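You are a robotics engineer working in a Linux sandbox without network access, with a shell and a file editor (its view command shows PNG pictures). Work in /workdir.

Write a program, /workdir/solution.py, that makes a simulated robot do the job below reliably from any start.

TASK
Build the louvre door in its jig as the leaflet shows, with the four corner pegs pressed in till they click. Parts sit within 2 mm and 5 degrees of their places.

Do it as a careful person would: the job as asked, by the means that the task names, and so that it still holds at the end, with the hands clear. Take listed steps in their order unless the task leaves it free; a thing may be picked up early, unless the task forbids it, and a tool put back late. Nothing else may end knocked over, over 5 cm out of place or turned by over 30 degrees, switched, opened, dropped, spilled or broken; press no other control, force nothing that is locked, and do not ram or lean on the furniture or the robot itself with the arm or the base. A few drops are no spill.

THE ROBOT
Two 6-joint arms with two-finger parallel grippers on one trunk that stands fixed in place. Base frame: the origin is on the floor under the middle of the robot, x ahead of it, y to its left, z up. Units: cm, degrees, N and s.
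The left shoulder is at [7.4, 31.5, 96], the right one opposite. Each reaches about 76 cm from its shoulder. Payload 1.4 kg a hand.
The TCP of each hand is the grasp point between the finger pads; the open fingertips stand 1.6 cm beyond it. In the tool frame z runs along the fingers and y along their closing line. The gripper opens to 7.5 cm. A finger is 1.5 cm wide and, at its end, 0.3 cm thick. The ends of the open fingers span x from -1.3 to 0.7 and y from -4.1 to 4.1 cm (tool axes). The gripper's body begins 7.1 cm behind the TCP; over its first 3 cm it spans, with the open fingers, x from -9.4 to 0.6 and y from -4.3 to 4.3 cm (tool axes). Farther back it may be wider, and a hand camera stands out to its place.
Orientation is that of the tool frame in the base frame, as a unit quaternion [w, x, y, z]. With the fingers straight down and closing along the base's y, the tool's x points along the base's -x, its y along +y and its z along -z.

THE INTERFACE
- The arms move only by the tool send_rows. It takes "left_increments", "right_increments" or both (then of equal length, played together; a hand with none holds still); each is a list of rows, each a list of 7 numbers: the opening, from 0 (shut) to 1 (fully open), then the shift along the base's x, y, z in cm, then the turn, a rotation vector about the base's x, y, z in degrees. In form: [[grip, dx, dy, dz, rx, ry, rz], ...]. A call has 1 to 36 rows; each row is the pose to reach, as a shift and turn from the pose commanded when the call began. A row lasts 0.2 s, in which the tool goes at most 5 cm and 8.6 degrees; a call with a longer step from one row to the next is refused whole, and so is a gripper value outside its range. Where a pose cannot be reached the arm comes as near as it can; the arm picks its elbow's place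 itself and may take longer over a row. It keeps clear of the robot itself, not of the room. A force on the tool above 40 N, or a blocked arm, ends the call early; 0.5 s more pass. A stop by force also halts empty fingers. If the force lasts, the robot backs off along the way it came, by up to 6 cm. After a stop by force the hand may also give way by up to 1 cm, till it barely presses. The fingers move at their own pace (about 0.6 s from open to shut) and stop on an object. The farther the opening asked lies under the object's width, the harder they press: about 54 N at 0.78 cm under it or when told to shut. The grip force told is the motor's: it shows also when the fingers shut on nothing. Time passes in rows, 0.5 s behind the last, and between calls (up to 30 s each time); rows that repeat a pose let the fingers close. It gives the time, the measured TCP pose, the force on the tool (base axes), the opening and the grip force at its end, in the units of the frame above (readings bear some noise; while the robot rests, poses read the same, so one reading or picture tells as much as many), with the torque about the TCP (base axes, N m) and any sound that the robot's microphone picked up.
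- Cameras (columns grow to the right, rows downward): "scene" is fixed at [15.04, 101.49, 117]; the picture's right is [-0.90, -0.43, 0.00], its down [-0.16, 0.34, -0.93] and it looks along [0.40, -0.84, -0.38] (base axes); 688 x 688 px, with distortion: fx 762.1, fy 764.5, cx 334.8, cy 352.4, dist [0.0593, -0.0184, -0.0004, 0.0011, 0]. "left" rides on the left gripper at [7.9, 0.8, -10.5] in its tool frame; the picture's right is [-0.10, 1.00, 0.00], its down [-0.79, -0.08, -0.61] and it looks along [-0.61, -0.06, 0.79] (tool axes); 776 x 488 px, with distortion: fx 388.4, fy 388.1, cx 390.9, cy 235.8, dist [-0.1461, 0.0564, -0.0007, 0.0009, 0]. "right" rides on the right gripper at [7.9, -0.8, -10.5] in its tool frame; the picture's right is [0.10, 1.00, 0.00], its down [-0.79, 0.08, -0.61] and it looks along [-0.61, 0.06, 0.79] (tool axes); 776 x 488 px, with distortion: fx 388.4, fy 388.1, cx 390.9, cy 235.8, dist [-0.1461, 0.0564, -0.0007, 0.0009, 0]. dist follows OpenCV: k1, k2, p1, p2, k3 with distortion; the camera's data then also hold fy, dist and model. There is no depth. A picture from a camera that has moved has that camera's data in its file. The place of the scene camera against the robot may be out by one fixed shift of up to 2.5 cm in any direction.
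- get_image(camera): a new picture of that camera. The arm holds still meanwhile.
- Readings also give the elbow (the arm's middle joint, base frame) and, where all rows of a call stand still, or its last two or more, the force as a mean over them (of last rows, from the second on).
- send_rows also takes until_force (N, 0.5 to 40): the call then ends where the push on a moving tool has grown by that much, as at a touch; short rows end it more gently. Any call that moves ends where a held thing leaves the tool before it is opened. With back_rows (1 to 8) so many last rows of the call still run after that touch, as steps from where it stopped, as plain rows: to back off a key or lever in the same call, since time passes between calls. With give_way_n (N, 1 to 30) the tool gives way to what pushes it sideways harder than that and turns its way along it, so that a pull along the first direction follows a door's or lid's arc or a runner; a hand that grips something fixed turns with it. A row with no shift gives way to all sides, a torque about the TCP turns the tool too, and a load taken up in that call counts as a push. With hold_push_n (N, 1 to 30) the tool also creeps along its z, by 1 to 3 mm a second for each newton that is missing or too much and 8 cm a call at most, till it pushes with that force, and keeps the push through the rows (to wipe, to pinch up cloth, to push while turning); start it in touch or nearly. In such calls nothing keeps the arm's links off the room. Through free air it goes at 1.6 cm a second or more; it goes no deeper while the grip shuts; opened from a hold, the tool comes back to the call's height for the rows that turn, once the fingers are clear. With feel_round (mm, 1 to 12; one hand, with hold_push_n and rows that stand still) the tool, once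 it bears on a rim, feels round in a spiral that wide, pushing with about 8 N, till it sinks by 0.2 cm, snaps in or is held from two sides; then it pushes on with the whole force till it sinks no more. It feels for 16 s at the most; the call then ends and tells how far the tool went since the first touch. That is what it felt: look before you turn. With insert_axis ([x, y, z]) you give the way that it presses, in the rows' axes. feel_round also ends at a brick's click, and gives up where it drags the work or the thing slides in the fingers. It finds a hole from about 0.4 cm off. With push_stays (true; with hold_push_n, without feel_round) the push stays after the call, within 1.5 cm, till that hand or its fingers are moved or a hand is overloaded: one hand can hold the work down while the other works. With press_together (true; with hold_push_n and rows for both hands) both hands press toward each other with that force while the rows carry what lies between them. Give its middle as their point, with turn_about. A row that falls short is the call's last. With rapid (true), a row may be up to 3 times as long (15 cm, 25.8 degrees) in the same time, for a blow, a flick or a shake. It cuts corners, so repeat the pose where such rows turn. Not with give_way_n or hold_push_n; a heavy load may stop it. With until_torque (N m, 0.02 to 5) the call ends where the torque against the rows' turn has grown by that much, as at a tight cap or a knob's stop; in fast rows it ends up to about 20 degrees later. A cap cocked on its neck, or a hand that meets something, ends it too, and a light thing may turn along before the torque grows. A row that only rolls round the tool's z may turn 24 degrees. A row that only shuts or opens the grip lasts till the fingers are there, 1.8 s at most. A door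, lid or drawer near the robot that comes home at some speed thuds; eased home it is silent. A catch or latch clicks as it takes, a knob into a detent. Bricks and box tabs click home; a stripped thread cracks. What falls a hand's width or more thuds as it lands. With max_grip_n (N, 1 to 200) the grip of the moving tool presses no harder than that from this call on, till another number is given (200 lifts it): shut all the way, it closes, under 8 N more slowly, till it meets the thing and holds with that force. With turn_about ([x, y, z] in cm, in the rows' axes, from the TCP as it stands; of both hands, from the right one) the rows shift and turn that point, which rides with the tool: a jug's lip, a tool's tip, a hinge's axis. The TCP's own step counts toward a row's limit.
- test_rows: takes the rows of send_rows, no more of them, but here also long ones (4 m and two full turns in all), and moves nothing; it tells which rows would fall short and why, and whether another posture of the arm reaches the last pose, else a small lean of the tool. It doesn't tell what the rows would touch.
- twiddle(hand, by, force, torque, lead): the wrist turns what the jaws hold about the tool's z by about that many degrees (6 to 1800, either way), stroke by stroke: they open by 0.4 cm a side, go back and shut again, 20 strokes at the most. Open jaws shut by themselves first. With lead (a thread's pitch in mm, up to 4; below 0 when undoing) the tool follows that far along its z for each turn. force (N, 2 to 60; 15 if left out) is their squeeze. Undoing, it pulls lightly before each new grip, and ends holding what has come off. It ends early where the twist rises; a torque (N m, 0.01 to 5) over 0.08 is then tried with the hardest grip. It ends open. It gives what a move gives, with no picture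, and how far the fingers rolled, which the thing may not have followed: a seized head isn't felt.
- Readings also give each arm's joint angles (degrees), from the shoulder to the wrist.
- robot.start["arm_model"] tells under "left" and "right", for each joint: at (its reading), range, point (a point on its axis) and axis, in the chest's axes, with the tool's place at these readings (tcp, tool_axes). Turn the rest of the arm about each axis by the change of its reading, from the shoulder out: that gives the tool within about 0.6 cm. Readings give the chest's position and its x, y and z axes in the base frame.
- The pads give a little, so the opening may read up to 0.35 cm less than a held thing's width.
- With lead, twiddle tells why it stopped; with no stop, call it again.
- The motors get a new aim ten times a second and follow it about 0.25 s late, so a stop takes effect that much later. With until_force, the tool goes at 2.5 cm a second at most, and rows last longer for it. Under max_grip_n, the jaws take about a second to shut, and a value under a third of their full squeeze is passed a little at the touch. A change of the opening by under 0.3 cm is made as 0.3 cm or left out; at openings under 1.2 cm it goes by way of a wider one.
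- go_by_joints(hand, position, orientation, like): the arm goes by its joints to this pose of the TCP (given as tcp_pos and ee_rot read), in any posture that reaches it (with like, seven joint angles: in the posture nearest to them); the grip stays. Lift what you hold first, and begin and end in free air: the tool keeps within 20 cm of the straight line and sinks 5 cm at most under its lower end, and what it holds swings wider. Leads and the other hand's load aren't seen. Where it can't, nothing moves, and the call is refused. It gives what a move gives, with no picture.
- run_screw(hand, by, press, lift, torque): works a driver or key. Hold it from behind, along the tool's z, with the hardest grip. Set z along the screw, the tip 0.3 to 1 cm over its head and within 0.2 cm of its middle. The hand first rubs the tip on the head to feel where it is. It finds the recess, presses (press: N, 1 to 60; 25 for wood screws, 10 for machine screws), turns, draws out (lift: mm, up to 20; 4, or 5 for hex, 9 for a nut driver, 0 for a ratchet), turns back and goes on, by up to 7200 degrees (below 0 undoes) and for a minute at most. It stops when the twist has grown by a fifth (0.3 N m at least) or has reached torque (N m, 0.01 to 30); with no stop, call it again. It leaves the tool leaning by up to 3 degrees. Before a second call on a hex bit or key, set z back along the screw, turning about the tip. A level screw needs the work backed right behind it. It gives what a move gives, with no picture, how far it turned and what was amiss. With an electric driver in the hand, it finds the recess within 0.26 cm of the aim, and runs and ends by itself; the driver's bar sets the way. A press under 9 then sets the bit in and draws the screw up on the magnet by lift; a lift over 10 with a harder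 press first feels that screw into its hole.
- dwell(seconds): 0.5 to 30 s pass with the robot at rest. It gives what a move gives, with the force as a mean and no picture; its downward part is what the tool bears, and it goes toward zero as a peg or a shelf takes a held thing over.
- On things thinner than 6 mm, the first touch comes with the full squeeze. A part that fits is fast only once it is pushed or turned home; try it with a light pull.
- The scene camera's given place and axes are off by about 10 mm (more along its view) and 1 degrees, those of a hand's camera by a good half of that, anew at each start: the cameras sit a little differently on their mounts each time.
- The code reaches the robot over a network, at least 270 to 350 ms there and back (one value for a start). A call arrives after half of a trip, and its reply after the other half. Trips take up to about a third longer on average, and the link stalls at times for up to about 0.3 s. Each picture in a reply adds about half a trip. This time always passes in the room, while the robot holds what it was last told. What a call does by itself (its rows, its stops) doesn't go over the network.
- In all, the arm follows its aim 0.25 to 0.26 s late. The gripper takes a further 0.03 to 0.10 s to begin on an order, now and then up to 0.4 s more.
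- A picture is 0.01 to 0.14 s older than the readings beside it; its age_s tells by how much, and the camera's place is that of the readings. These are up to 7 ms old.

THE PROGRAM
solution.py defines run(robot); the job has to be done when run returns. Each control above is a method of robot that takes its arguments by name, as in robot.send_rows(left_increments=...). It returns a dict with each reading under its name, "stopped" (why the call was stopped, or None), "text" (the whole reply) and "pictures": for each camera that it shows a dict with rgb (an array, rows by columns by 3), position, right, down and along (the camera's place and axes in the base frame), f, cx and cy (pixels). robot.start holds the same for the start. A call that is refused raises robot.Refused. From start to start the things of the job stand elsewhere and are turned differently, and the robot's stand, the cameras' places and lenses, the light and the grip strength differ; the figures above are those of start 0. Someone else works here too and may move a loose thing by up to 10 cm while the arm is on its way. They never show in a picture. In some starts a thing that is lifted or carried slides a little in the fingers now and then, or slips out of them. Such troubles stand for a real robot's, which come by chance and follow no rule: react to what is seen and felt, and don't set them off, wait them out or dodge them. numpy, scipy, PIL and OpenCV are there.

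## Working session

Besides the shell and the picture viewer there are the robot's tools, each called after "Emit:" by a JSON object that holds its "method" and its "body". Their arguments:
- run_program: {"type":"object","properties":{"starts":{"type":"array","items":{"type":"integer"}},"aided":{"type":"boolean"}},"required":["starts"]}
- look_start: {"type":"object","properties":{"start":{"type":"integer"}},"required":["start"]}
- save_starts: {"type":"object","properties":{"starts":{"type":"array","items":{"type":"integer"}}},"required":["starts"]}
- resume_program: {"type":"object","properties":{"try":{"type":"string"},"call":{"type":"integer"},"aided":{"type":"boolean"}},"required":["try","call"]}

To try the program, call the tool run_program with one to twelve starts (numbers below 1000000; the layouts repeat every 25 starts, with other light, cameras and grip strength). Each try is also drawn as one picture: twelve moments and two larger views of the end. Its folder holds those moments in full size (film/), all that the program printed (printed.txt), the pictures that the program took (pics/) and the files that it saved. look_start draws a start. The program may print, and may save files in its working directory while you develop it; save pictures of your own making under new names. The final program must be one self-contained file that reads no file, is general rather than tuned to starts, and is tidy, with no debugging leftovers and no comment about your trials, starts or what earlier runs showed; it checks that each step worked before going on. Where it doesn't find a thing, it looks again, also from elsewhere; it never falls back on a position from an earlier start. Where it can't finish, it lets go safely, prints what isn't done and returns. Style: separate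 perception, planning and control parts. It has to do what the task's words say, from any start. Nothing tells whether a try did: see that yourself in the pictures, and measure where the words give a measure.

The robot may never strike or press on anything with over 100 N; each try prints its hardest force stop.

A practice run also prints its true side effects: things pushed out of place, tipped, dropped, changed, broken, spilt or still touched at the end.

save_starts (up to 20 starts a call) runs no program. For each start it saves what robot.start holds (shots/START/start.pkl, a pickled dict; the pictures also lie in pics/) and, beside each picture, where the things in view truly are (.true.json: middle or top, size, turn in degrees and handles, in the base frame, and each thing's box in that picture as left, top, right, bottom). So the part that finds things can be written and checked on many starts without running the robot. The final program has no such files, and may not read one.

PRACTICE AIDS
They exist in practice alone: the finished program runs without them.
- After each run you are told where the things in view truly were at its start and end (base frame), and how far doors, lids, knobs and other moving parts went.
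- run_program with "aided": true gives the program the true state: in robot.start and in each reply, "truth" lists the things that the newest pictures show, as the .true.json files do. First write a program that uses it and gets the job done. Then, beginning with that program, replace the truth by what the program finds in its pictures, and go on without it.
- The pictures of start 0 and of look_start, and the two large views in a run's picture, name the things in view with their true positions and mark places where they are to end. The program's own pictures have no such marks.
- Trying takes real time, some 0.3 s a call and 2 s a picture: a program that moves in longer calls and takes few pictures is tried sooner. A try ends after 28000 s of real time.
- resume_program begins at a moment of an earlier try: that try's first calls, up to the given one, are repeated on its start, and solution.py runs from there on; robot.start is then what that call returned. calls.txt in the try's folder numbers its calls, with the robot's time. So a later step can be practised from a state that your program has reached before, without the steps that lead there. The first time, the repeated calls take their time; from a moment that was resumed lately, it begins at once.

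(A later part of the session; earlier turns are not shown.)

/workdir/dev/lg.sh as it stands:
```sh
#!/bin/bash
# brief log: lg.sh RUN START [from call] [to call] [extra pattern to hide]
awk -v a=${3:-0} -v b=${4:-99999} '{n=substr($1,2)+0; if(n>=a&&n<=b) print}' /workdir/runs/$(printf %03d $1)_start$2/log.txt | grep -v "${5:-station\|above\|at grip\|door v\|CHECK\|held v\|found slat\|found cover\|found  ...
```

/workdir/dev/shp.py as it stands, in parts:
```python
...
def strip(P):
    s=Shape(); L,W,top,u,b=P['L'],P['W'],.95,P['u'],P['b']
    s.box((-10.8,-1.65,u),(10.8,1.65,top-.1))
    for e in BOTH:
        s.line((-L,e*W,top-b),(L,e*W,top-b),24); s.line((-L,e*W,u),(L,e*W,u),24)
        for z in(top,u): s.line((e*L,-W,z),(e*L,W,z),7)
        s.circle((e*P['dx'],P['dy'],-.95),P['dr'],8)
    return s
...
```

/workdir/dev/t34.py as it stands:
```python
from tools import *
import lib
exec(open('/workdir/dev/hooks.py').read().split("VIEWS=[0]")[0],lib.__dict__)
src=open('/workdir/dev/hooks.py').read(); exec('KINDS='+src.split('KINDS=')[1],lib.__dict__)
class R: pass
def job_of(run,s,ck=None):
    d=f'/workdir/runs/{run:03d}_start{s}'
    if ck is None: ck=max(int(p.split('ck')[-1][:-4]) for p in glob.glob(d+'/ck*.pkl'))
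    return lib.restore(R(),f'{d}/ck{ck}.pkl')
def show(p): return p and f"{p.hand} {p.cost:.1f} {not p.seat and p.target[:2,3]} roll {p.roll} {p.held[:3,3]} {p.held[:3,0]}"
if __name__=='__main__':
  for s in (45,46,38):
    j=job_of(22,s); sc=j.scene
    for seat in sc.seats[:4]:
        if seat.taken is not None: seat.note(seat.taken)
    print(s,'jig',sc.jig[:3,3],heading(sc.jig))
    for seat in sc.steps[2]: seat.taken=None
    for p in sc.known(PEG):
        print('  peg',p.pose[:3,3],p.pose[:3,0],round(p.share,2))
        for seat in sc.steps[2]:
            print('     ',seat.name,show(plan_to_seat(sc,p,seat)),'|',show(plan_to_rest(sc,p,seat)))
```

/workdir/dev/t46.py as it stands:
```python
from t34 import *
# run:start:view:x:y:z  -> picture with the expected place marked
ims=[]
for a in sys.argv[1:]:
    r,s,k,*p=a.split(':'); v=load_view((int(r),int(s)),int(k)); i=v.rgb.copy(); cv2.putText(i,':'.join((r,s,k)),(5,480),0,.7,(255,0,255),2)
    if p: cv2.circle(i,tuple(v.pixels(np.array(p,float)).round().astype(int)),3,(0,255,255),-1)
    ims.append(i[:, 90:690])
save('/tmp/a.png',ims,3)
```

```bash
cd /workdir && python3 - <<'EOF'
import re,glob,numpy as np
np.set_printoptions(precision=2,suppress=True,linewidth=200)
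for d in sorted(glob.glob('runs/03[2-4]*')):
    cur=None;att=[]
    for l in open(d+'/log.txt'):
        if '] == ' in l: cur=l.split('== ')[1][:8]
        if cur and cur.startswith('slat'):
            if 'above ' in l or 'station' in l:
                v=np.array(re.findall(r'-?\d+\.\d*',l.split(']',1)[1]),float)
                if 'above' in l: att.append([cur,[]])
                att[-1][1].append(v)
            if 'RESULT slat' in l and att and len(att[-1])==2: att[-1].append(l.strip().split()[-1])
    print(d)
    for a in att[:24]:
        s=np.array(a[1])
        if len(s)==6: print(' ',a[0],'along',s[1:,0],'across',s[1:,1],'h',s[3:,2],'dip',s[1:4,4],a[2:] )
EOF
```

```text
runs/032_start76
runs/033_start76
runs/034_start108
  slat 1 l along [-0.42 -0.06  0.2   0.03  0.22] across [ 0.17 -0.18 -0.11 -0.11 -0.18] h [ 1.83  1.08 -0.04] dip [4.1  4.69 0.17] ['np.float64(-0.02))']
  slat 2 l along [-0.32 -0.24 -0.03 -0.12  0.1 ] across [ 0.19  0.03 -0.3  -0.33 -0.38] h [2.05 1.4  0.62] dip [4.06 5.5  1.33] []
  slat 2 l along [-0.25  0.34  0.26 -0.01 -0.02] across [ 0.06 -0.06 -0.2  -0.13 -0.52] h [1.81 1.18 0.46] dip [3.8  3.73 0.18] []
  slat 2 l along [-0.4   0.32  0.19  0.    0.21] across [ 0.01 -0.23 -0.09 -0.1  -0.19] h [ 1.69  1.   -0.2 ] dip [3.93 4.01 0.49] ['np.float64(-0.02))']
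  slat 3 l along [-0.32  0.29  0.31  0.11  0.22] across [ 0.04 -0.16 -0.1  -0.1  -0.19] h [ 1.78  1.07 -0.15] dip [3.91 3.85 0.3 ] ['np.float64(-0.02))']
  slat 4 l along [-0.33  0.31  0.25  0.07  0.21] across [-0.06 -0.19 -0.08 -0.09 -0.11] h [ 1.68  1.02 -0.1 ] dip [3.89 4.07 0.41] ['np.float64(-0.01))']
  slat 5 l along [-0.34  0.41  0.16 -0.01  0.18] across [-0.03 -0.12 -0.02 -0.02 -0.07] h [ 1.65  1.04 -0.21] dip [4.09 4.17 0.39] ['np.float64(-0.01))']
  slat 6 l along [-0.13  0.41  0.37  0.11  0.21] across [-0.02 -0.15 -0.1  -0.07 -0.12] h [ 1.65  0.95 -0.26] dip [3.59 4.13 0.54] ['np.float64(-0.0))']
  slat 7 l along [-0.52 -0.06 -0.   -0.03 -0.  ] across [-0.33 -0.39 -0.56 -0.61 -1.5 ] h [2.37 2.19 1.22] dip [4.2  4.89 0.54] []
  slat 7 l along [-0.24  0.41  0.33  0.31  0.43] across [ 0.02 -0.11 -0.06 -0.09 -0.13] h [ 1.65  1.13 -0.05] dip [ 3.81  4.04 -0.11] ['np.float64(0.01))']
  slat 8 l along [-0.19  0.31  0.17  0.04  0.11] across [ 0.   -0.19 -0.05 -0.02 -0.07] h [ 1.75  0.88 -0.27] dip [3.84 4.53 0.93] ['np.float64(0.02))']
  slat 9 l along [ 0.08  0.34  0.16 -0.    0.17] across [-0.03 -0.07 -0.05 -0.03 -0.05] h [ 1.63  0.9  -0.09] dip [3.41 4.43 1.29] ['np.float64(0.03))']
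  slat 10  along [-0.37  0.36  0.2   0.12  0.13] across [ 0.02 -0.08 -0.01 -0.04 -0.09] h [ 1.72  1.03 -0.26] dip [4.07 4.28 0.57] ['None']
runs/034_start113
  slat 1 l along [-0.23  0.28  0.06 -0.07  0.1 ] across [-0.09 -0.15 -0.06 -0.1  -0.17] h [ 1.71  1.06 -0.12] dip [4.27 4.49 0.84] ['np.float64(-0.01))']
  slat 2 l along [-0.28  0.25  0.12 -0.12  0.07] across [-0.17 -0.27 -0.13 -0.11 -0.24] h [ 1.77  0.95 -0.11] dip [4.09 4.17 0.84] ['np.float64(-0.01))']
  slat 3 l along [-0.21  0.3   0.13 -0.01  0.14] across [-0.15 -0.21 -0.11 -0.12 -0.19] h [ 1.79  1.01 -0.28] dip [3.87 4.38 0.84] ['np.float64(0.0))']
  slat 4 l along [-0.23  0.27  0.13 -0.02  0.11] across [-0.14 -0.22 -0.16 -0.13 -0.22] h [ 1.66  1.01 -0.2 ] dip [3.91 4.28 0.78] ['np.float64(-0.0))']
  slat 5 l along [-0.21  0.25  0.01 -0.07  0.06] across [-0.16 -0.21 -0.1  -0.13 -0.18] h [ 1.81  1.06 -0.31] dip [4.07 4.34 0.99] ['np.float64(-0.02))']
  slat 6 l along [-0.2   0.28  0.13  0.04  0.05] across [-0.15 -0.19 -0.14 -0.19 -0.21] h [ 1.75  1.02 -0.21] dip [4.03 4.38 1.06] ['np.float64(-0.01))']
  slat 7 l along [-0.33  0.31  0.22  0.02  0.17] across [-0.1  -0.21 -0.03 -0.11 -0.18] h [ 1.8   1.2  -0.27] dip [4.07 4.08 0.48] ['np.float64(-0.01))']
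  slat 8 l along [-0.54 -0.19 -0.43 -0.64 -0.53] across [-0.31 -0.44 -0.95 -1.21 -1.1 ] h [2.22 1.6  0.14] dip [4.4  4.79 1.73] []
  slat 8 l along [-0.25  0.28  0.33  0.02 -0.05] across [-0.1  -0.15 -0.01 -0.15 -0.26] h [1.68 1.16 0.22] dip [3.93 3.92 0.11] ['np.float64(0.13))']
  slat 9 l along [0.04 0.33 0.12 0.16 0.23] across [-0.18 -0.23 -0.19 -0.21 -0.23] h [1.88 1.73 1.47] dip [3.76 4.33 0.68] []
  slat 9 l along [0.01 0.36 0.21 0.18 0.24] across [-0.13 -0.22 -0.09 -0.2  -0.19] h [1.62 0.91 0.18] dip [3.57 4.17 0.61] ['np.float64(-0.01))']
  slat 10  along [-0.1   0.25  0.12  0.03  0.12] across [-0.07 -0.19 -0.07 -0.11 -0.17] h [ 1.65  0.94 -0.04] dip [3.88 4.44 0.56] ['np.float64(-0.01))']
  slat 8 l along [-0.52 -0.38 -0.36 -0.48 -0.5 ] across [-0.72 -0.65 -0.82 -0.85 -1.33] h [2.06 1.27 0.46] dip [4.74 5.92 1.97] []
  slat 8 l along [-0.08  0.15  0.22  0.24  0.29] across [-0.22 -0.34 -0.33 -0.4  -0.44] h [2.08 1.64 1.18] dip [3.72 4.82 0.77] []
  slat 8 r along [-0.3   0.25  0.39  0.05 -0.01] across [-0.09 -0.14 -0.04 -0.1  -0.34] h [1.6  0.96 0.52] dip [4.29 4.41 0.33] []
  slat 8 r along [-0.32  0.21  0.38  0.25  0.14] across [-0.04  0.02 -0.07 -0.09 -0.26] h [1.76 1.24 0.63] dip [4.33 4.3  0.34] []
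  slat 8 l along [-0.37 -0.    0.22  0.16  0.14] across [-0.05 -0.33 -0.2  -0.2  -0.26] h [1.89 1.33 0.77] dip [4.08 5.15 0.68] []
  slat 8 l along [-0.4  -0.33 -0.08 -0.29 -0.3 ] across [ 0.   -0.1  -0.3  -0.24 -0.42] h [1.79 1.12 0.39] dip [4.12 5.49 0.77] []
  slat 8 l along [-0.27 -0.18 -0.2  -0.31 -0.21] across [-0.12 -0.17 -0.18 -0.25 -0.58] h [1.88 1.34 0.95] dip [4.   5.25 1.39] []
  slat 8 l along [-0.31 -0.23 -0.29 -0.31 -0.21] across [ 0.1  -0.06 -0.16 -0.17 -0.47] h [1.85 1.5  1.  ] dip [4.01 5.29 1.71] []
runs/034_start114
  slat 1 l along [-0.24  0.23 -0.01 -0.05  0.06] across [-0.01 -0.07  0.08  0.02 -0.05] h [ 1.82  1.03 -0.03] dip [4.03 4.19 0.9 ] ['np.float64(-0.0))']
  slat 2 l along [-0.25  0.46  0.26  0.12  0.28] across [ 0.01 -0.1   0.06  0.01 -0.08] h [ 1.77  1.01 -0.09] dip [3.83 4.01 0.57] ['np.float64(-0.02))']
  slat 3 l along [-0.24  0.22  0.07 -0.04  0.08] across [-0.03 -0.04  0.02 -0.01 -0.04] h [ 1.77  1.1  -0.01] dip [3.9  4.24 0.85] ['np.float64(-0.01))']
  slat 4 l along [-0.41 -0.05 -0.25 -0.3  -0.5 ] across [-0.17 -0.25 -0.92 -1.06 -1.31] h [2.35 1.85 1.09] dip [4.08 4.65 1.54] []
  slat 4 l along [-0.22  0.28  0.27  0.19  0.33] across [ 0.   -0.07  0.04  0.04 -0.04] h [ 1.78  1.14 -0.17] dip [3.92 4.5  0.49] ['np.float64(-0.02))']
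  slat 5 l along [-0.25  0.28  0.14  0.07  0.11] across [ 0.02 -0.1   0.03 -0.13 -0.06] h [ 1.7   1.05 -0.11] dip [3.97 4.62 0.66] ['np.float64(-0.0))']
  slat 6 l along [-0.28  0.24  0.03 -0.01  0.01] across [-0.03 -0.09  0.03 -0.13 -0.09] h [ 1.83  1.04 -0.1 ] dip [4.12 4.59 0.83] ['np.float64(-0.02))']
  slat 7 l along [-0.48 -0.17 -0.34 -0.55 -0.51] across [-0.17 -0.33 -0.8  -1.01 -0.99] h [2.38 1.9  0.71] dip [4.57 5.15 1.77] []
  slat 7 l along [-0.44  0.31  0.23  0.12  0.16] across [-0.   -0.08 -0.07 -0.1  -0.07] h [1.66 1.35 0.51] dip [4.47 4.46 0.54] []
  slat 7 l along [-0.56 -0.19 -0.29 -0.59 -0.47] across [-0.23 -0.29 -0.79 -1.04 -1.02] h [2.38 1.94 0.53] dip [4.56 5.13 1.71] []
  slat 7 l along [-0.27  0.2   0.46 -0.17 -0.18] across [ 0.15 -0.07 -0.01 -0.12 -0.16] h [1.63 1.04 0.26] dip [3.88 4.55 0.11] ['np.float64(0.01))']
  slat 8 l along [-0.26  0.37  0.22  0.09  0.19] across [-0.02 -0.07  0.01 -0.02 -0.05] h [1.67 1.01 0.03] dip [3.71 4.32 0.48] ['np.float64(-0.01))']
  slat 9 l along [-0.12  0.39  0.29  0.15  0.2 ] across [ 0.05  0.01 -0.02 -0.05 -0.02] h [ 1.69  0.94 -0.12] dip [3.86 4.26 0.53] ['np.float64(0.87))']
  slat 9 l along [-0.11  0.11  0.04  0.09  0.21] across [ 0.08 -0.02 -0.05 -0.18 -0.2 ] h [2.38 2.22 2.09] dip [3.79 4.54 0.8 ] []
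  slat 9 l along [-0.14 -0.02 -0.04 -0.04  0.01] across [ 0.01 -0.11 -0.17 -0.14 -0.19] h [2.49 2.38 2.23] dip [3.79 4.82 0.87] []
  slat 9 l along [-0.22  0.16  0.17  0.11  0.15] across [-0.07 -0.07 -0.1  -0.1  -0.11] h [2.36 2.24 2.07] dip [4.28 4.63 0.66] []
  slat 9 l along [-0.14  0.17  0.1   0.07  0.1 ] across [ 0.09 -0.05 -0.08 -0.09 -0.11] h [2.36 2.15 2.08] dip [4.15 4.67 0.72] []
  slat 9 l along [-0.17  0.01  0.04 -0.04 -0.01] across [ 0.01 -0.08 -0.05 -0.19 -0.24] h [2.43 2.35 2.16] dip [4.12 4.84 0.87] []
  slat 9 l along [-0.27 -0.1  -0.12 -0.14 -0.11] across [ 0.06 -0.1  -0.03 -0.03 -0.07] h [2.5  2.36 2.24] dip [4.31 5.08 0.87] []
  slat 9 l along [-0.36 -0.19 -0.21 -0.26 -0.21] across [ 0.04 -0.03 -0.03 -0.15 -0.22] h [2.45 2.34 2.17] dip [4.14 5.19 0.93] []
  slat 9 l along [-0.01  0.19  0.15  0.13  0.23] across [ 0.08 -0.   -0.02 -0.07 -0.1 ] h [2.5  2.31 2.16] dip [3.64 4.56 0.8 ] []
  slat 9 l along [-0.25  0.09  0.19  0.15  0.22] across [-0.06 -0.15 -0.12 -0.19 -0.19] h [2.41 2.27 2.11] dip [3.96 4.85 0.5 ] []
  slat 9 l along [0.06 0.21 0.18 0.13 0.16] across [ 0.02 -0.06 -0.06 -0.13 -0.15] h [2.48 2.32 2.15] dip [3.78 4.42 0.52] []
runs/034_start75
runs/034_start84
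  slat 1 l along [-0.27 -0.18  0.05 -0.14  0.03] across [ 0.15 -0.04 -0.29 -0.24 -0.4 ] h [2.07 1.55 0.5 ] dip [3.88 5.15 0.87] []
  slat 1 l along [-0.14 -0.02  0.34  0.02  0.  ] across [ 0.02 -0.13 -0.04 -0.03 -0.26] h [1.74 1.06 0.51] dip [3.88 4.57 0.14] []
  slat 1 l along [-0.31 -0.22  0.04 -0.08 -0.04] across [ 0.1  -0.01 -0.23 -0.27 -0.36] h [2.05 1.46 0.49] dip [4.   4.97 1.18] []
  slat 1 l along [-0.1   0.15  0.34  0.01 -0.06] across [ 0.11  0.01 -0.12 -0.12 -0.58] h [1.69 1.08 0.36] dip [3.61 4.36 0.12] ['None']
  slat 1 l along [-0.47 -0.21 -0.31 -0.46 -0.44] across [-0.47 -0.45 -1.09 -1.08 -1.31] h [2.29 1.65 0.36] dip [4.1  5.18 1.8 ] []
  slat 1 l along [-0.17  0.42  0.32 -0.04  0.06] across [-0.09 -0.24 -0.25 -0.41 -0.57] h [1.9  1.46 0.68] dip [3.76 4.22 0.35] []
  slat 1 l along [-0.25  0.02  0.    0.06  0.04] across [-0.28 -0.31 -0.54 -0.6  -0.64] h [2.52 2.34 2.13] dip [4.09 4.8  1.09] []
  slat 1 l along [-0.29  0.47  0.11 -0.05  0.04] across [-0.17 -0.32 -0.36 -0.42 -0.63] h [2.25 1.76 0.82] dip [4.02 4.15 0.93] []
  slat 1 l along [-0.21  0.2   0.17 -0.   -0.07] across [-0.23 -0.24 -0.16 -0.24 -0.59] h [1.79 1.59 0.75] dip [4.15 4.37 0.74] []
  slat 1 l along [-0.25  0.07  0.35  0.07  0.21] across [-0.05 -0.16 -0.17 -0.21 -0.56] h [1.81 1.25 0.78] dip [4.11 4.4  0.12] []
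  slat 1 l along [-0.25  0.35  0.15 -0.19 -0.09] across [-0.2  -0.21 -1.05 -1.31 -2.16] h [2.3  1.88 1.22] dip [3.97 4.02 0.46] []
  slat 1 l along [-0.35 -0.3   0.22  0.09  0.29] across [ 0.08 -0.06 -0.13 -0.17 -0.23] h [1.83 1.49 1.22] dip [4.04 5.39 0.54] []
  slat 1 l along [-0.31  0.35  0.24  0.05  0.21] across [-0.08 -0.19 -0.12 -0.14 -0.18] h [ 1.7   1.29 -0.26] dip [4.15 4.26 0.52] ['np.float64(0.01))']
  slat 2 l along [-0.3   0.44  0.2   0.03  0.12] across [-0.05 -0.15 -0.07 -0.05 -0.09] h [ 1.78  1.01 -0.23] dip [4.11 3.99 0.48] ['np.float64(0.01))']
  slat 3 l along [-0.19  0.38  0.21 -0.02  0.16] across [-0.12 -0.16 -0.14 -0.07 -0.18] h [ 1.69  1.   -0.26] dip [3.75 4.05 0.44] ['np.float64(0.02))']
  slat 4 l along [-0.29 -0.22  0.25  0.23  0.29] across [-0.06 -0.24 -0.2  -0.23 -0.23] h [ 1.75  1.07 -0.11] dip [ 3.96  5.4  -0.19] ['np.float64(-0.01))']
  slat 5 l along [-0.15  0.47  0.29  0.03  0.22] across [-0.22 -0.22 -0.19 -0.12 -0.19] h [ 1.79  1.23 -0.16] dip [3.98 4.11 0.38] ['np.float64(0.02))']
  slat 6 l along [-0.19  0.35  0.25  0.17  0.24] across [-0.15 -0.12 -0.13 -0.16 -0.22] h [ 1.77  1.22 -0.12] dip [4.3  4.01 0.13] ['np.float64(0.04))']
  slat 7 l along [-0.33 -0.27  0.02 -0.09 -0.06] across [-0.03 -0.19 -0.29 -0.33 -0.37] h [2.07 1.41 0.55] dip [3.93 5.43 0.49] []
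  slat 7 l along [-0.33  0.34  0.38  0.01 -0.2 ] across [ 0.03 -0.17 -0.07 -0.16 -0.5 ] h [1.78 1.05 0.05] dip [3.74 3.87 0.2 ] ['None']
  slat 7 l along [-0.29  0.33  0.36  0.32  0.29] across [-0.22 -0.31 -0.4  -0.38 -0.43] h [2.43 1.56 0.8 ] dip [4.   4.45 0.02] []
  slat 7 l along [-0.21  0.31  0.27  0.23  0.25] across [-0.11 -0.27 -0.31 -0.4  -0.49] h [2.16 1.67 0.74] dip [3.87 4.51 0.56] []
  slat 7 l along [-0.33  0.25  0.16 -0.02  0.02] across [-0.1  -0.25 -0.44 -0.46 -0.61] h [2.08 1.47 0.73] dip [4.26 4.89 0.88] []
  slat 7 l along [-0.25  0.3   0.04 -0.5  -0.59] across [-0.   -0.16 -0.29 -0.69 -1.29] h [2.   1.46 0.62] dip [4.11 4.37 0.88] []
```

```bash
cd /workdir && grep "== \|TROUBLE\|LOST\|FAILED\|RESULT\|STOP\|jig \[\|review" runs/034_start108/log.txt | sed 's/np.float64//g; s/array//g; s/  */ /g' | cut -c1-140 | awk '{n=substr($1,2)+0; if(n>=760&&n<=1330) print}'
```

```text
[769] TROUBLE the slat 2 does not go in
[769] == slat 2 left cost 0.3 to seat [31.26 41.28 76.43] roll 0 held [-3. 0. 1.5] [-1. -0. -0.09]
[793] RESULT slat 2 v169 (72, 0.87, ([ 0.06, 0.03, -0.04, 0.55, 0. , 0.01]), (-0.02))
[793] == slat 3 left cost 0.3 to seat [34.38 41.33 76.58] roll 0 held [-3. 0. 1.5] [-1. 0. -0.09]
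[817] RESULT slat 3 v173 (67, 0.84, ([ 0.05, 0.04, -0.03, 0.29, -0. , -0.06]), (-0.02))
[817] == slat 4 left cost 0.3 to seat [37.42 41.69 76.63] roll 0 held [-3. 0. 1.5] [-1. -0. -0.09]
[841] RESULT slat 4 v177 (63, 0.83, ([ 0.03, 0.05, -0.03, 0.17, 0.02, 0.01]), (-0.01))
[841] == slat 5 left cost 0.3 to seat [40.53 42.08 76.52] roll 0 held [-3. -0. 1.5] [-1. 0. -0.09]
[866] RESULT slat 5 v181 (62, 0.83, ([ 0.01, 0.06, -0.04, 0.21, 0.03, -0.05]), (-0.01))
[866] == slat 6 left cost 0.3 to seat [43.64 42.48 76.53] roll 0 held [-3. 0. 1.5] [-1. 0. -0.09]
[890] RESULT slat 6 v185 (59, 0.79, ([-0. , 0.07, -0.04, -0.2 , 0.03, -0.06]), (-0.0))
[890] == slat 7 left cost 0.3 to seat [46.78 42.86 76.48] roll 0 held [-3. 0. 1.5] [-1. -0. -0.09]
[930] RESULT slat 7 v192 (50, 0.83, ([ 0. , 0.07, -0.04, -0.16, 0.03, 0.01]), (0.01))
[930] == slat 8 left cost 1.9 to seat [22.06 39.72 76.54] roll 0 held [-3.99 -0. 2.93] [-0.97 -0. 0.26]
[953] RESULT slat 8 v196 (70, 0.8, ([-0. , 0.07, -0.02, -0.41, 0.01, -0.01]), (0.02))
[953] == slat 9 left cost 6.1 to seat [19.01 39.34 76.53] roll 20 held [-4.17 -0.24 2.08] [-1. 0. 0.09]
[965] TROUBLE the arm was stopped on its way
[980] RESULT slat 9 v200 (64, 0.89, ([-0.03, 0.07, -0.02, -0.34, -0.04, 0.06]), (0.03))
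[988] == slat 10 left cost 0.3 to seat [27.87 40.7 76.4 ] roll 0 held [-3. 0. 1.5] [-1. 0. -0.09]
[1014] RESULT slat 10 v208 None
[1018] find jig [(26, 0.07, [14.3, -24.3]), (886, 0.66, [37.2, 18.0]), (912, 0.68, [37.1, 18.0]), (406, 0.27, [43.9, 20.3])]
[1018] TROUBLE the jig had to be found anew
[1018] jig [37.4 18.14] 22.2 miss 8.4
[1037] find jig [(844, 0.64, [40.2, 19.8]), (846, 0.64, [40.2, 19.8]), (26, 0.08, [13.7, -21.2]), (846, 0.64, [40.2, 19.8])]
[1037] jig [40.24 19.89] 9.7 miss 3.9
[1060] find jig [(197, 0.18, [42.8, 2.5]), (68, 0.1, [39.4, 35.4]), (106, 0.27, [52.6, 42.1]), (20, 0.07, [23.1, 26.8])]
[1063] find jig [(751, 0.51, [35.1, 21.7]), (354, 0.25, [71.0, -13.8]), (414, 0.41, [70.1, -2.3]), (163, 0.19, [24.6, 20.7])]
[1066] find jig [(677, 0.64, [35.1, 21.7]), (128, 0.13, [44.6, -13.7]), (23, 0.12, [15.4, 15.7]), (254, 0.25, [44.8, 27.6])]
[1066] jig [34.93 21.49] 41.3 miss 18.9
[1070] find jig [(864, 0.58, [35.0, 21.7]), (531, 0.35, [41.1, 27.0]), (95, 0.23, [48.5, -8.1]), (864, 0.58, [35.0, 21.7])]
[1073] find jig [(801, 0.53, [35.1, 21.8]), (369, 0.27, [71.0, -13.2]), (269, 0.3, [68.9, 2.4]), (797, 0.53, [35.1, 21.7])]
[1076] find jig [(92, 0.14, [50.6, -12.9]), (93, 0.09, [32.2, 8.1]), (689, 0.67, [35.1, 21.7]), (690, 0.67, [35.1, 21.7])]
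[1076] jig [34.92 21.55] 41.2 miss 18.9
[1080] find jig [(869, 0.59, [35.0, 21.7]), (477, 0.31, [41.8, 26.4]), (641, 0.44, [32.0, 19.1]), (871, 0.59, [35.0, 21.7])]
[1083] find jig [(772, 0.51, [35.0, 21.8]), (364, 0.26, [71.0, -13.6]), (260, 0.29, [68.7, 2.5]), (779, 0.52, [35.0, 21.8])]
[1086] find jig [(96, 0.18, [53.0, -14.3]), (691, 0.67, [35.1, 21.6]), (691, 0.67, [35.1, 21.6]), (695, 0.67, [35.1, 21.6])]
[1086] jig [34.95 21.48] 41.1 miss 18.8
[1090] find jig [(878, 0.59, [35.0, 21.7]), (630, 0.4, [39.5, 25.6]), (98, 0.25, [50.8, -3.0]), (879, 0.59, [35.0, 21.7])]
[1093] find jig [(373, 0.26, [71.7, -13.4]), (729, 0.49, [35.1, 21.7]), (259, 0.29, [68.7, 2.4]), (753, 0.5, [35.1, 21.7])]
[1096] find jig [(106, 0.16, [50.6, -14.0]), (256, 0.17, [50.8, 10.1]), (663, 0.65, [35.1, 21.6]), (664, 0.65, [35.1, 21.6])]
[1096] jig [34.94 21.49] 41.1 miss 18.8
[1100] find jig [(888, 0.59, [35.0, 21.7]), (542, 0.34, [40.3, 25.1]), (883, 0.59, [35.0, 21.7]), (884, 0.59, [35.0, 21.7])]
[1103] find jig [(749, 0.5, [35.1, 21.7]), (336, 0.24, [70.2, -14.4]), (268, 0.3, [68.7, 2.4]), (754, 0.51, [35.1, 21.7])]
[1106] find jig [(88, 0.14, [50.5, -12.9]), (30, 0.06, [42.7, 37.7]), (666, 0.63, [35.2, 21.6]), (673, 0.64, [35.1, 21.6])]
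[1106] jig [35.03 21.47] 41.1 miss 18.7
[1110] find jig [(873, 0.58, [35.0, 21.6]), (460, 0.31, [44.1, 29.5]), (91, 0.26, [51.1, -5.7]), (877, 0.59, [35.0, 21.6])]
[1113] find jig [(703, 0.46, [36.5, 23.0]), (375, 0.27, [71.4, -13.4]), (253, 0.29, [68.2, 3.0]), (783, 0.52, [35.1, 21.7])]
[1116] find jig [(95, 0.14, [50.5, -13.9]), (119, 0.12, [57.2, 28.9]), (672, 0.66, [35.1, 21.6]), (668, 0.65, [35.1, 21.6])]
[1118] RESULT slat 10 v237 (77, 0.68, ([-0.1 , 0.01, 0.14, -0.15, -0.34, 0.22]), (0.24))
[1120] review slat 1 v238 (53, 0.56, (0.03))
[1120] review slat 2 v238 (67, 0.59, (0.26))
[1120] review slat 3 v238 (79, 0.61, (0.45))
[1120] review slat 4 v238 None
[1120] review slat 5 v238 (53, 0.58, (-0.0))
[1120] review slat 6 v238 (64, 0.7, (0.02))
[1120] review slat 7 v238 (47, 0.66, (0.02))
[1120] review slat 8 v238 (54, 0.71, (0.01))
[1120] review slat 9 v238 (60, 0.65, (0.03))
[1120] review slat 10 v238 (64, 0.71, (0.34))
[1120] jig [34.88 21.77] 40.9 miss 17.4
[1124] find jig [(895, 0.59, [35.0, 21.6]), (591, 0.38, [41.0, 26.9]), (599, 0.4, [33.1, 23.9]), (897, 0.59, [35.0, 21.6])]
[1127] find jig [(759, 0.51, [35.1, 21.8]), (386, 0.28, [70.9, -13.1]), (270, 0.29, [68.8, 2.6]), (769, 0.51, [35.1, 21.8])]
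[1130] find jig [(79, 0.12, [50.9, -14.2]), (51, 0.12, [20.1, 10.3]), (685, 0.67, [35.1, 21.6]), (683, 0.67, [35.1, 21.6])]
[1130] jig [34.98 21.49] 41.2 miss 17.2
[1134] find jig [(888, 0.58, [35.0, 21.7]), (602, 0.39, [41.0, 26.9]), (101, 0.25, [50.2, -5.8]), (892, 0.59, [35.0, 21.7])]
[1137] find jig [(784, 0.52, [35.2, 21.8]), (357, 0.25, [68.9, -13.2]), (413, 0.42, [69.9, -2.5]), (796, 0.53, [35.2, 21.8])]
[1140] find jig [(101, 0.16, [50.8, -14.6]), (83, 0.08, [52.8, 29.4]), (699, 0.67, [35.1, 21.6]), (698, 0.67, [35.1, 21.6])]
[1140] jig [35. 21.45] 41.1 miss 17.2
[1144] find jig [(883, 0.58, [35.0, 21.7]), (596, 0.38, [41.0, 26.9]), (95, 0.25, [49.8, -9.4]), (883, 0.58, [35.0, 21.7])]
[1147] find jig [(786, 0.53, [35.2, 21.7]), (361, 0.26, [71.1, -13.1]), (789, 0.53, [35.1, 21.7]), (793, 0.53, [35.1, 21.7])]
[1150] find jig [(91, 0.17, [52.9, -14.2]), (76, 0.1, [51.4, 33.7]), (684, 0.65, [35.1, 21.6]), (684, 0.65, [35.1, 21.6])]
[1150] jig [34.99 21.5 ] 41.1 miss 17.2
[1154] find jig [(901, 0.59, [35.0, 21.7]), (453, 0.3, [41.9, 27.4]), (105, 0.27, [49.5, -8.9]), (902, 0.59, [35.0, 21.7])]
[1157] find jig [(658, 0.42, [38.0, 24.9]), (369, 0.27, [70.9, -13.1]), (268, 0.29, [68.7, 2.6]), (781, 0.52, [35.2, 21.8])]
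[1160] find jig [(93, 0.14, [50.7, -14.1]), (201, 0.14, [55.4, 12.6]), (678, 0.65, [35.1, 21.6]), (678, 0.65, [35.1, 21.6])]
[1160] jig [35. 21.45] 41.1 miss 17.2
[1164] find jig [(895, 0.59, [35.0, 21.6]), (608, 0.39, [41.0, 26.9]), (647, 0.44, [31.9, 19.0]), (896, 0.59, [35.0, 21.6])]
[1167] find jig [(665, 0.43, [36.4, 23.5]), (370, 0.27, [70.9, -13.2]), (247, 0.27, [68.7, 2.3]), (773, 0.51, [35.2, 21.8])]
[1170] find jig [(80, 0.15, [52.7, -13.8]), (720, 0.68, [35.2, 21.6]), (719, 0.68, [35.2, 21.6]), (718, 0.68, [35.2, 21.6])]
[1170] jig [35.05 21.45] 41.1 miss 17.1
[1174] find jig [(893, 0.59, [35.0, 21.7]), (582, 0.37, [41.0, 26.9]), (101, 0.25, [50.4, -9.3]), (892, 0.59, [35.0, 21.7])]
[1177] find jig [(757, 0.51, [35.1, 21.8]), (367, 0.27, [70.9, -13.1]), (243, 0.28, [69.5, 5.0]), (760, 0.51, [35.1, 21.8])]
[1180] find jig [(93, 0.14, [49.5, -12.3]), (708, 0.67, [35.1, 21.6]), (118, 0.18, [61.1, -1.6]), (707, 0.67, [35.1, 21.6])]
[1180] jig [35.02 21.48] 41.1 miss 17.2
[1184] find jig [(886, 0.59, [35.0, 21.7]), (574, 0.37, [41.0, 26.9]), (94, 0.25, [50.5, -7.0]), (886, 0.59, [35.0, 21.7])]
[1187] find jig [(709, 0.48, [34.9, 22.0]), (357, 0.26, [71.1, -13.0]), (252, 0.27, [69.6, 1.6]), (768, 0.52, [35.1, 21.8])]
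[1190] find jig [(106, 0.16, [50.2, -13.0]), (680, 0.66, [35.1, 21.6]), (76, 0.12, [58.6, -2.8]), (682, 0.66, [35.1, 21.6])]
[1192] RESULT slat 3 v267 (68, 0.74, ([ 0.06, 0.05, -0.04, -0.35, 0.01, -0.14]), (0.01))
[1192] jig [34.9 21.57] 41.4 miss 17.5
[1196] find jig [(853, 0.56, [35.0, 21.6]), (521, 0.34, [42.5, 28.2]), (108, 0.35, [52.3, -7.7]), (853, 0.56, [35.0, 21.6])]
[1199] find jig [(695, 0.48, [34.9, 22.0]), (344, 0.24, [70.0, -13.4]), (242, 0.28, [69.5, 5.0]), (759, 0.51, [35.2, 21.7])]
[1202] find jig [(94, 0.15, [50.7, -13.7]), (130, 0.11, [52.5, 8.5]), (689, 0.66, [35.1, 21.6]), (692, 0.67, [35.1, 21.6])]
[1202] jig [34.98 21.47] 41.0 miss 17.3
[1206] find jig [(884, 0.58, [35.0, 21.6]), (601, 0.39, [41.0, 26.8]), (100, 0.26, [50.2, -8.9]), (887, 0.58, [35.0, 21.6])]
[1209] find jig [(762, 0.51, [35.2, 21.7]), (371, 0.26, [70.8, -13.1]), (769, 0.52, [35.2, 21.7]), (769, 0.52, [35.2, 21.7])]
[1212] find jig [(105, 0.16, [50.8, -14.2]), (142, 0.11, [53.8, 12.2]), (700, 0.67, [35.1, 21.5]), (700, 0.67, [35.1, 21.5])]
[1212] jig [35.02 21.45] 41.1 miss 17.2
[1239] find jig [(831, 0.62, [37.7, 21.9]), (52, 0.13, [10.3, -12.3]), (690, 0.51, [39.5, 22.5]), (828, 0.61, [37.7, 21.9])]
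[1239] jig [37.85 22.01] 17.8 miss 6.6
[1257] find jig [(824, 0.62, [38.0, 22.4]), (812, 0.62, [37.9, 22.4]), (817, 0.61, [38.0, 22.4]), (819, 0.62, [38.0, 22.4])]
[1257] jig [38.13 22.47] 16.9 miss 6.3
[1271] find jig [(801, 0.62, [37.9, 22.5]), (806, 0.62, [37.9, 22.5]), (28, 0.07, [12.8, -13.7]), (799, 0.61, [38.0, 22.5])]
[1271] jig [38.05 22.53] 16.4 miss 6.3
[1286] find jig [(795, 0.6, [37.9, 22.8]), (770, 0.59, [37.9, 22.8]), (27, 0.08, [11.4, -10.7]), (790, 0.6, [37.9, 22.8])]
[1286] jig [38.16 22.96] 15.4 miss 6.1
[1299] find jig [(799, 0.61, [37.8, 23.1]), (772, 0.59, [37.8, 23.1]), (40, 0.1, [11.9, -10.0]), (800, 0.61, [37.8, 23.1])]
[1301] RESULT slat 4 v286 (76, 0.77, ([-0. , 0.04, 0.01, 0.13, 0.21, -0.13]), (0.08))
[1301] jig [37.86 23.14] 14.6 miss 5.2
[1315] find jig [(792, 0.59, [37.8, 23.3]), (788, 0.59, [37.8, 23.3]), (43, 0.1, [13.6, -11.1]), (794, 0.6, [37.8, 23.3])]
[1318] find jig [(738, 0.51, [37.8, 22.9]), (364, 0.26, [70.3, -12.9]), (402, 0.41, [70.0, -2.3]), (736, 0.51, [37.8, 22.9])]
[1321] find jig [(34, 0.11, [9.4, -15.0]), (673, 0.63, [37.8, 22.8]), (343, 0.22, [52.4, 22.6]), (672, 0.63, [37.8, 22.8])]
[1321] jig [37.85 22.9 ] 14.8 miss 5.2
```

```bash
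cd /workdir/dev && python3 t46.py 34:113:162 34:113:165 34:113:169 34:113:179 34:114:157 34:114:166
```

```text
(no output)
```

View /tmp/a.png

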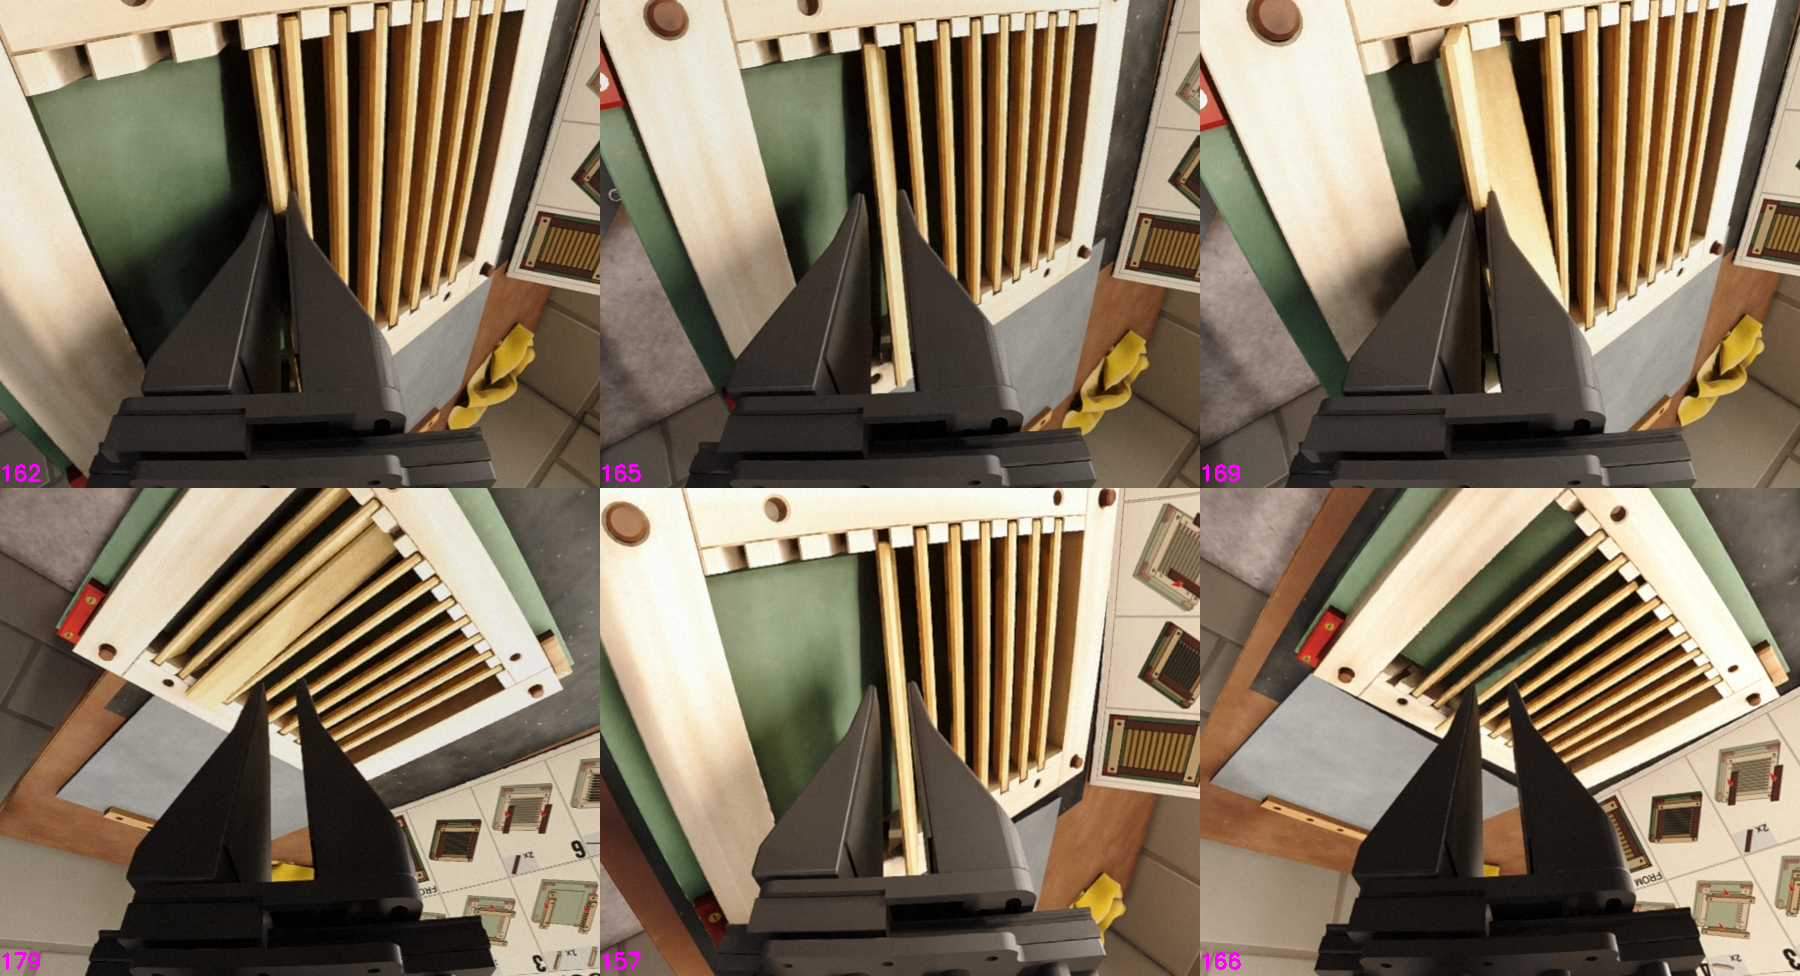

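```bash
cd /workdir && dev/lg.sh 34 108 953 1062 'either\|CHECK' | cut -c1-130; grep -n "jig\|other\|moved" runs/034_start108/printed.txt | head -5; ls runs/034_start108 | grep -v "pkl$"
```

```text
[953] door v196 n=721 s=0.81 [-0.05 -0.02 0.02 -0.16 0.03 -0.05]
[953] RESULT slat 8 v196 (70, 0.8, ([-0. , 0.07, -0.02, -0.41, 0.01, -0.01]), (0.02))
[953] == slat 9 left cost 6.1 to seat [19.01 39.34 76.53] roll 20 held [-4.17 -0.24 2.08] [-1. 0. 0.09]
[956] part v197 110 0.75 [ 0.09 0.47 -0.14 0.24 0.49 -0.13]
[959] at grip [ 0.01 0.15 -0.1 -0.03 0.13 0.21]
[960] light width 0.66 [-0.07 -0.21 -0.09 0.46 0.06 -0.07]
[964] NOTE 964 left hand out of reach, approached as far as the arm can row 15 (row 15: the arm would meet the robot's body; short
[965] TROUBLE the arm was stopped on its way
[969] held v199 n=38 s=0.59 [-0.03 -0.01 0.01 0.58 0.15 -0.02] 
[969] door v199 n=748 s=0.82 [ 0.01 -0.02 0.09 -0.15 -0.11 0.03]
[971] above [-0.2 -0.08 4.02 -0.16 4.19 0.01]
[972] station [ 0.08 -0.03 2.64 -0.1 3.41 0.1 ]
[973] station [ 0.34 -0.07 2.68 -0.05 4.43 -0.1 ]
[974] station [ 0.16 -0.05 1.63 0.27 1.29 -0.19]
[975] station [-0. -0.03 0.9 0.27 0.1 -0.21]
[976] station [ 0.17 -0.05 -0.09 -0.04 -0.3 0.01]
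[980] door v200 n=788 s=0.80 [ 0.01 -0.05 0.02 -0.09 0.02 -0.09]
[980] RESULT slat 9 v200 (64, 0.89, ([-0.03, 0.07, -0.02, -0.34, -0.04, 0.06]), (0.03))
[988] found slat [27.87 40.7 76.4 ] yaw 98 tilt 1 share 0.69
[988] == slat 10 left cost 0.3 to seat [27.87 40.7 76.4 ] roll 0 held [-3. 0. 1.5] [-1. 0. -0.09]
[991] part v205 124 0.82 [ 0.13 0.08 0.03 -0.27 -0.2 0.09]
[993] at grip [ 0.05 -0.06 0.04 -0.33 -0.11 0.38]
[1000] held v207 n=40 s=0.66 [-0.19 -0.01 -0. -0.3 -0.26 -0.07] 
[1000] door v207 n=840 s=0.85 [ 0.02 -0.04 0.08 -0.13 -0.07 0.05]
[1005] above [-0.23 0.01 4. 0.13 3.84 -0.13]
[1006] station [-0.37 0.02 2.65 -0.14 4.07 -0.02]
[1007] station [ 0.36 -0.08 2.68 -0.25 4.28 0.2 ]
[1008] station [ 0.2 -0.01 1.72 0.14 0.57 -0.15]
[1009] station [ 0.12 -0.04 1.03 -0.16 -0.27 0.09]
[1010] station [ 0.13 -0.09 -0.26 -0.07 -0.15 0.03]
[1014] door v208 n=514 s=0.48 [-0.15 -0.3 0.25 0.2 -0.03 -0.58]
[1014] RESULT slat 10 v208 None
[1016] door v209 n=306 s=0.25 [-0.06 -0.07 -0.1 -0.2 -0.26 0.4 ]
[1018] find jig [(26, 0.07, [14.3, -24.3]), (886, 0.66, [37.2, 18.0]), (912, 0.68, [37.1, 18.0]), (406, 0.27, [43.9, 20.3])]
[1018] TROUBLE the jig had to be found anew
[1018] jig [37.4 18.14] 22.2 miss 8.4
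[1020] door v211 n=547 s=0.72 [ 0.09 0.21 0.78 -1.22 0.32 -0.71]
[1023] haul 0.0 [0. 0. 0.] [0. 0. 0.] [0.4, -0.1, 0.3]
[1024] haul 1.1 [ 0.53 -0.01 -0.07] [ 0.35 -0.01 -0.05] [-1.8, 1.1, -0.8]
[1025] haul 2.0 [ 1.66 -0.03 -0.19] [ 0.75 -0.01 -0.08] [0.8, -2.2, -0.4]
[1026] haul 2.5 [ 3.6 0.34 -0.46] [ 1.3 0.25 -0.18] [-5.1, -1.8, 1.7]
[1027] haul 2.6 [ 5.9 1.25 -0.87] [ 1.53 0.61 -0.27] [-8.4, -4.6, 5.3]
[1028] haul 2.6 [ 8.31 2.2 -1.3 ] [ 1.61 0.63 -0.29] [-12.3, -3.8, 6.7]
[1029] haul 3.0 [10.33 2.67 -1.78] [ 1.34 0.31 -0.32] [-14.2, -4.0, 7.0]
[1030] haul 3.9 [11.46 2.56 -2.45] [ 0.75 -0.07 -0.45] [-12.9, -3.5, 6.4]
[1031] haul 3.9 [12.78 2.78 -3.25] [ 0.88 0.14 -0.53] [-15.4, -4.3, 9.3]
[1032] haul 4.4 [13.51 2.43 -4.16] [ 0.49 -0.23 -0.61] [-11.6, 0.7, 2.8]
[1037] find jig [(844, 0.64, [40.2, 19.8]), (846, 0.64, [40.2, 19.8]), (26, 0.08, [13.7, -21.2]), (846, 0.64, [40.2, 19.8])]
[1037] jig [40.24 19.89] 9.7 miss 3.9
[1039] door v213 n=598 s=0.75 [-0.03 0.04 0.45 -0.31 0.19 -0.35]
[1043] haul 0.0 [0. 0. 0.] [0. 0. 0.] [0.3, -1.6, 0.1]
[1044] haul 0.1 [-1.07 -0.49 -0.59] [-0.72 -0.33 -0.39] [3.4, 1.2, 3.3]
[1045] haul 0.1 [-2.09 -1. -1.21] [-0.68 -0.34 -0.41] [5.1, 3.3, 1.8]
[1046] haul 0.1 [-3.16 -1.56 -1.91] [-0.71 -0.38 -0.47] [4.9, 4.3, 3.3]
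[1047] haul 0.0 [-4.24 -2.24 -2.64] [-0.72 -0.45 -0.48] [3.2, 6.5, 4.0]
[1048] haul -0.1 [-5.38 -2.98 -3.4 ] [-0.76 -0.49 -0.51] [6.2, 6.0, 4.7]
[1049] haul -0.1 [-6.57 -3.74 -4.18] [-0.79 -0.51 -0.52] [6.1, 7.0, 6.5]
[1050] haul -0.1 [-7.78 -4.52 -5.03] [-0.81 -0.52 -0.56] [8.2, 7.7, 6.0]
[1051] haul -0.2 [-9.07 -5.34 -5.95] [-0.86 -0.54 -0.62] [10.6, 6.8, 7.8]
[1052] haul -0.2 [-10.38 -6.11 -6.95] [-0.88 -0.52 -0.66] [11.4, 8.5, 8.1]
[1053] haul -0.3 [-11.72 -6.95 -8.01] [-0.89 -0.56 -0.71] [11.1, 8.3, 10.6]
[1054] haul -0.3 [-12.91 -7.75 -9.08] [-0.79 -0.54 -0.72] [12.8, 9.4, 12.5]
[1055] NOTE 1055 left hand out of reach, approached as far as the arm can row 2 (row 2: the arm would meet the robot's body; short
[1058] NOTE 1058 left hand out of reach, approached as far as the arm can row 3 (row 3: the arm would meet the robot's body; short
[1059] NOTE 1059 heard pop
[1060] find jig [(197, 0.18, [42.8, 2.5]), (68, 0.1, [39.4, 35.4]), (106, 0.27, [52.6, 42.1]), (20, 0.07, [23.1, 26.8])]
[1061] NOTE 1061 heard thud, thud
1:FAILED the jig had to be found anew
calls.txt
film
film.png
log.txt
pics
printed.txt
solution.py
```

```bash
cd /workdir/dev && python3 t46.py 34:108:205 34:108:207 34:108:208 34:108:211 34:108:213 34:108:215
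```

```text
(no output)
```

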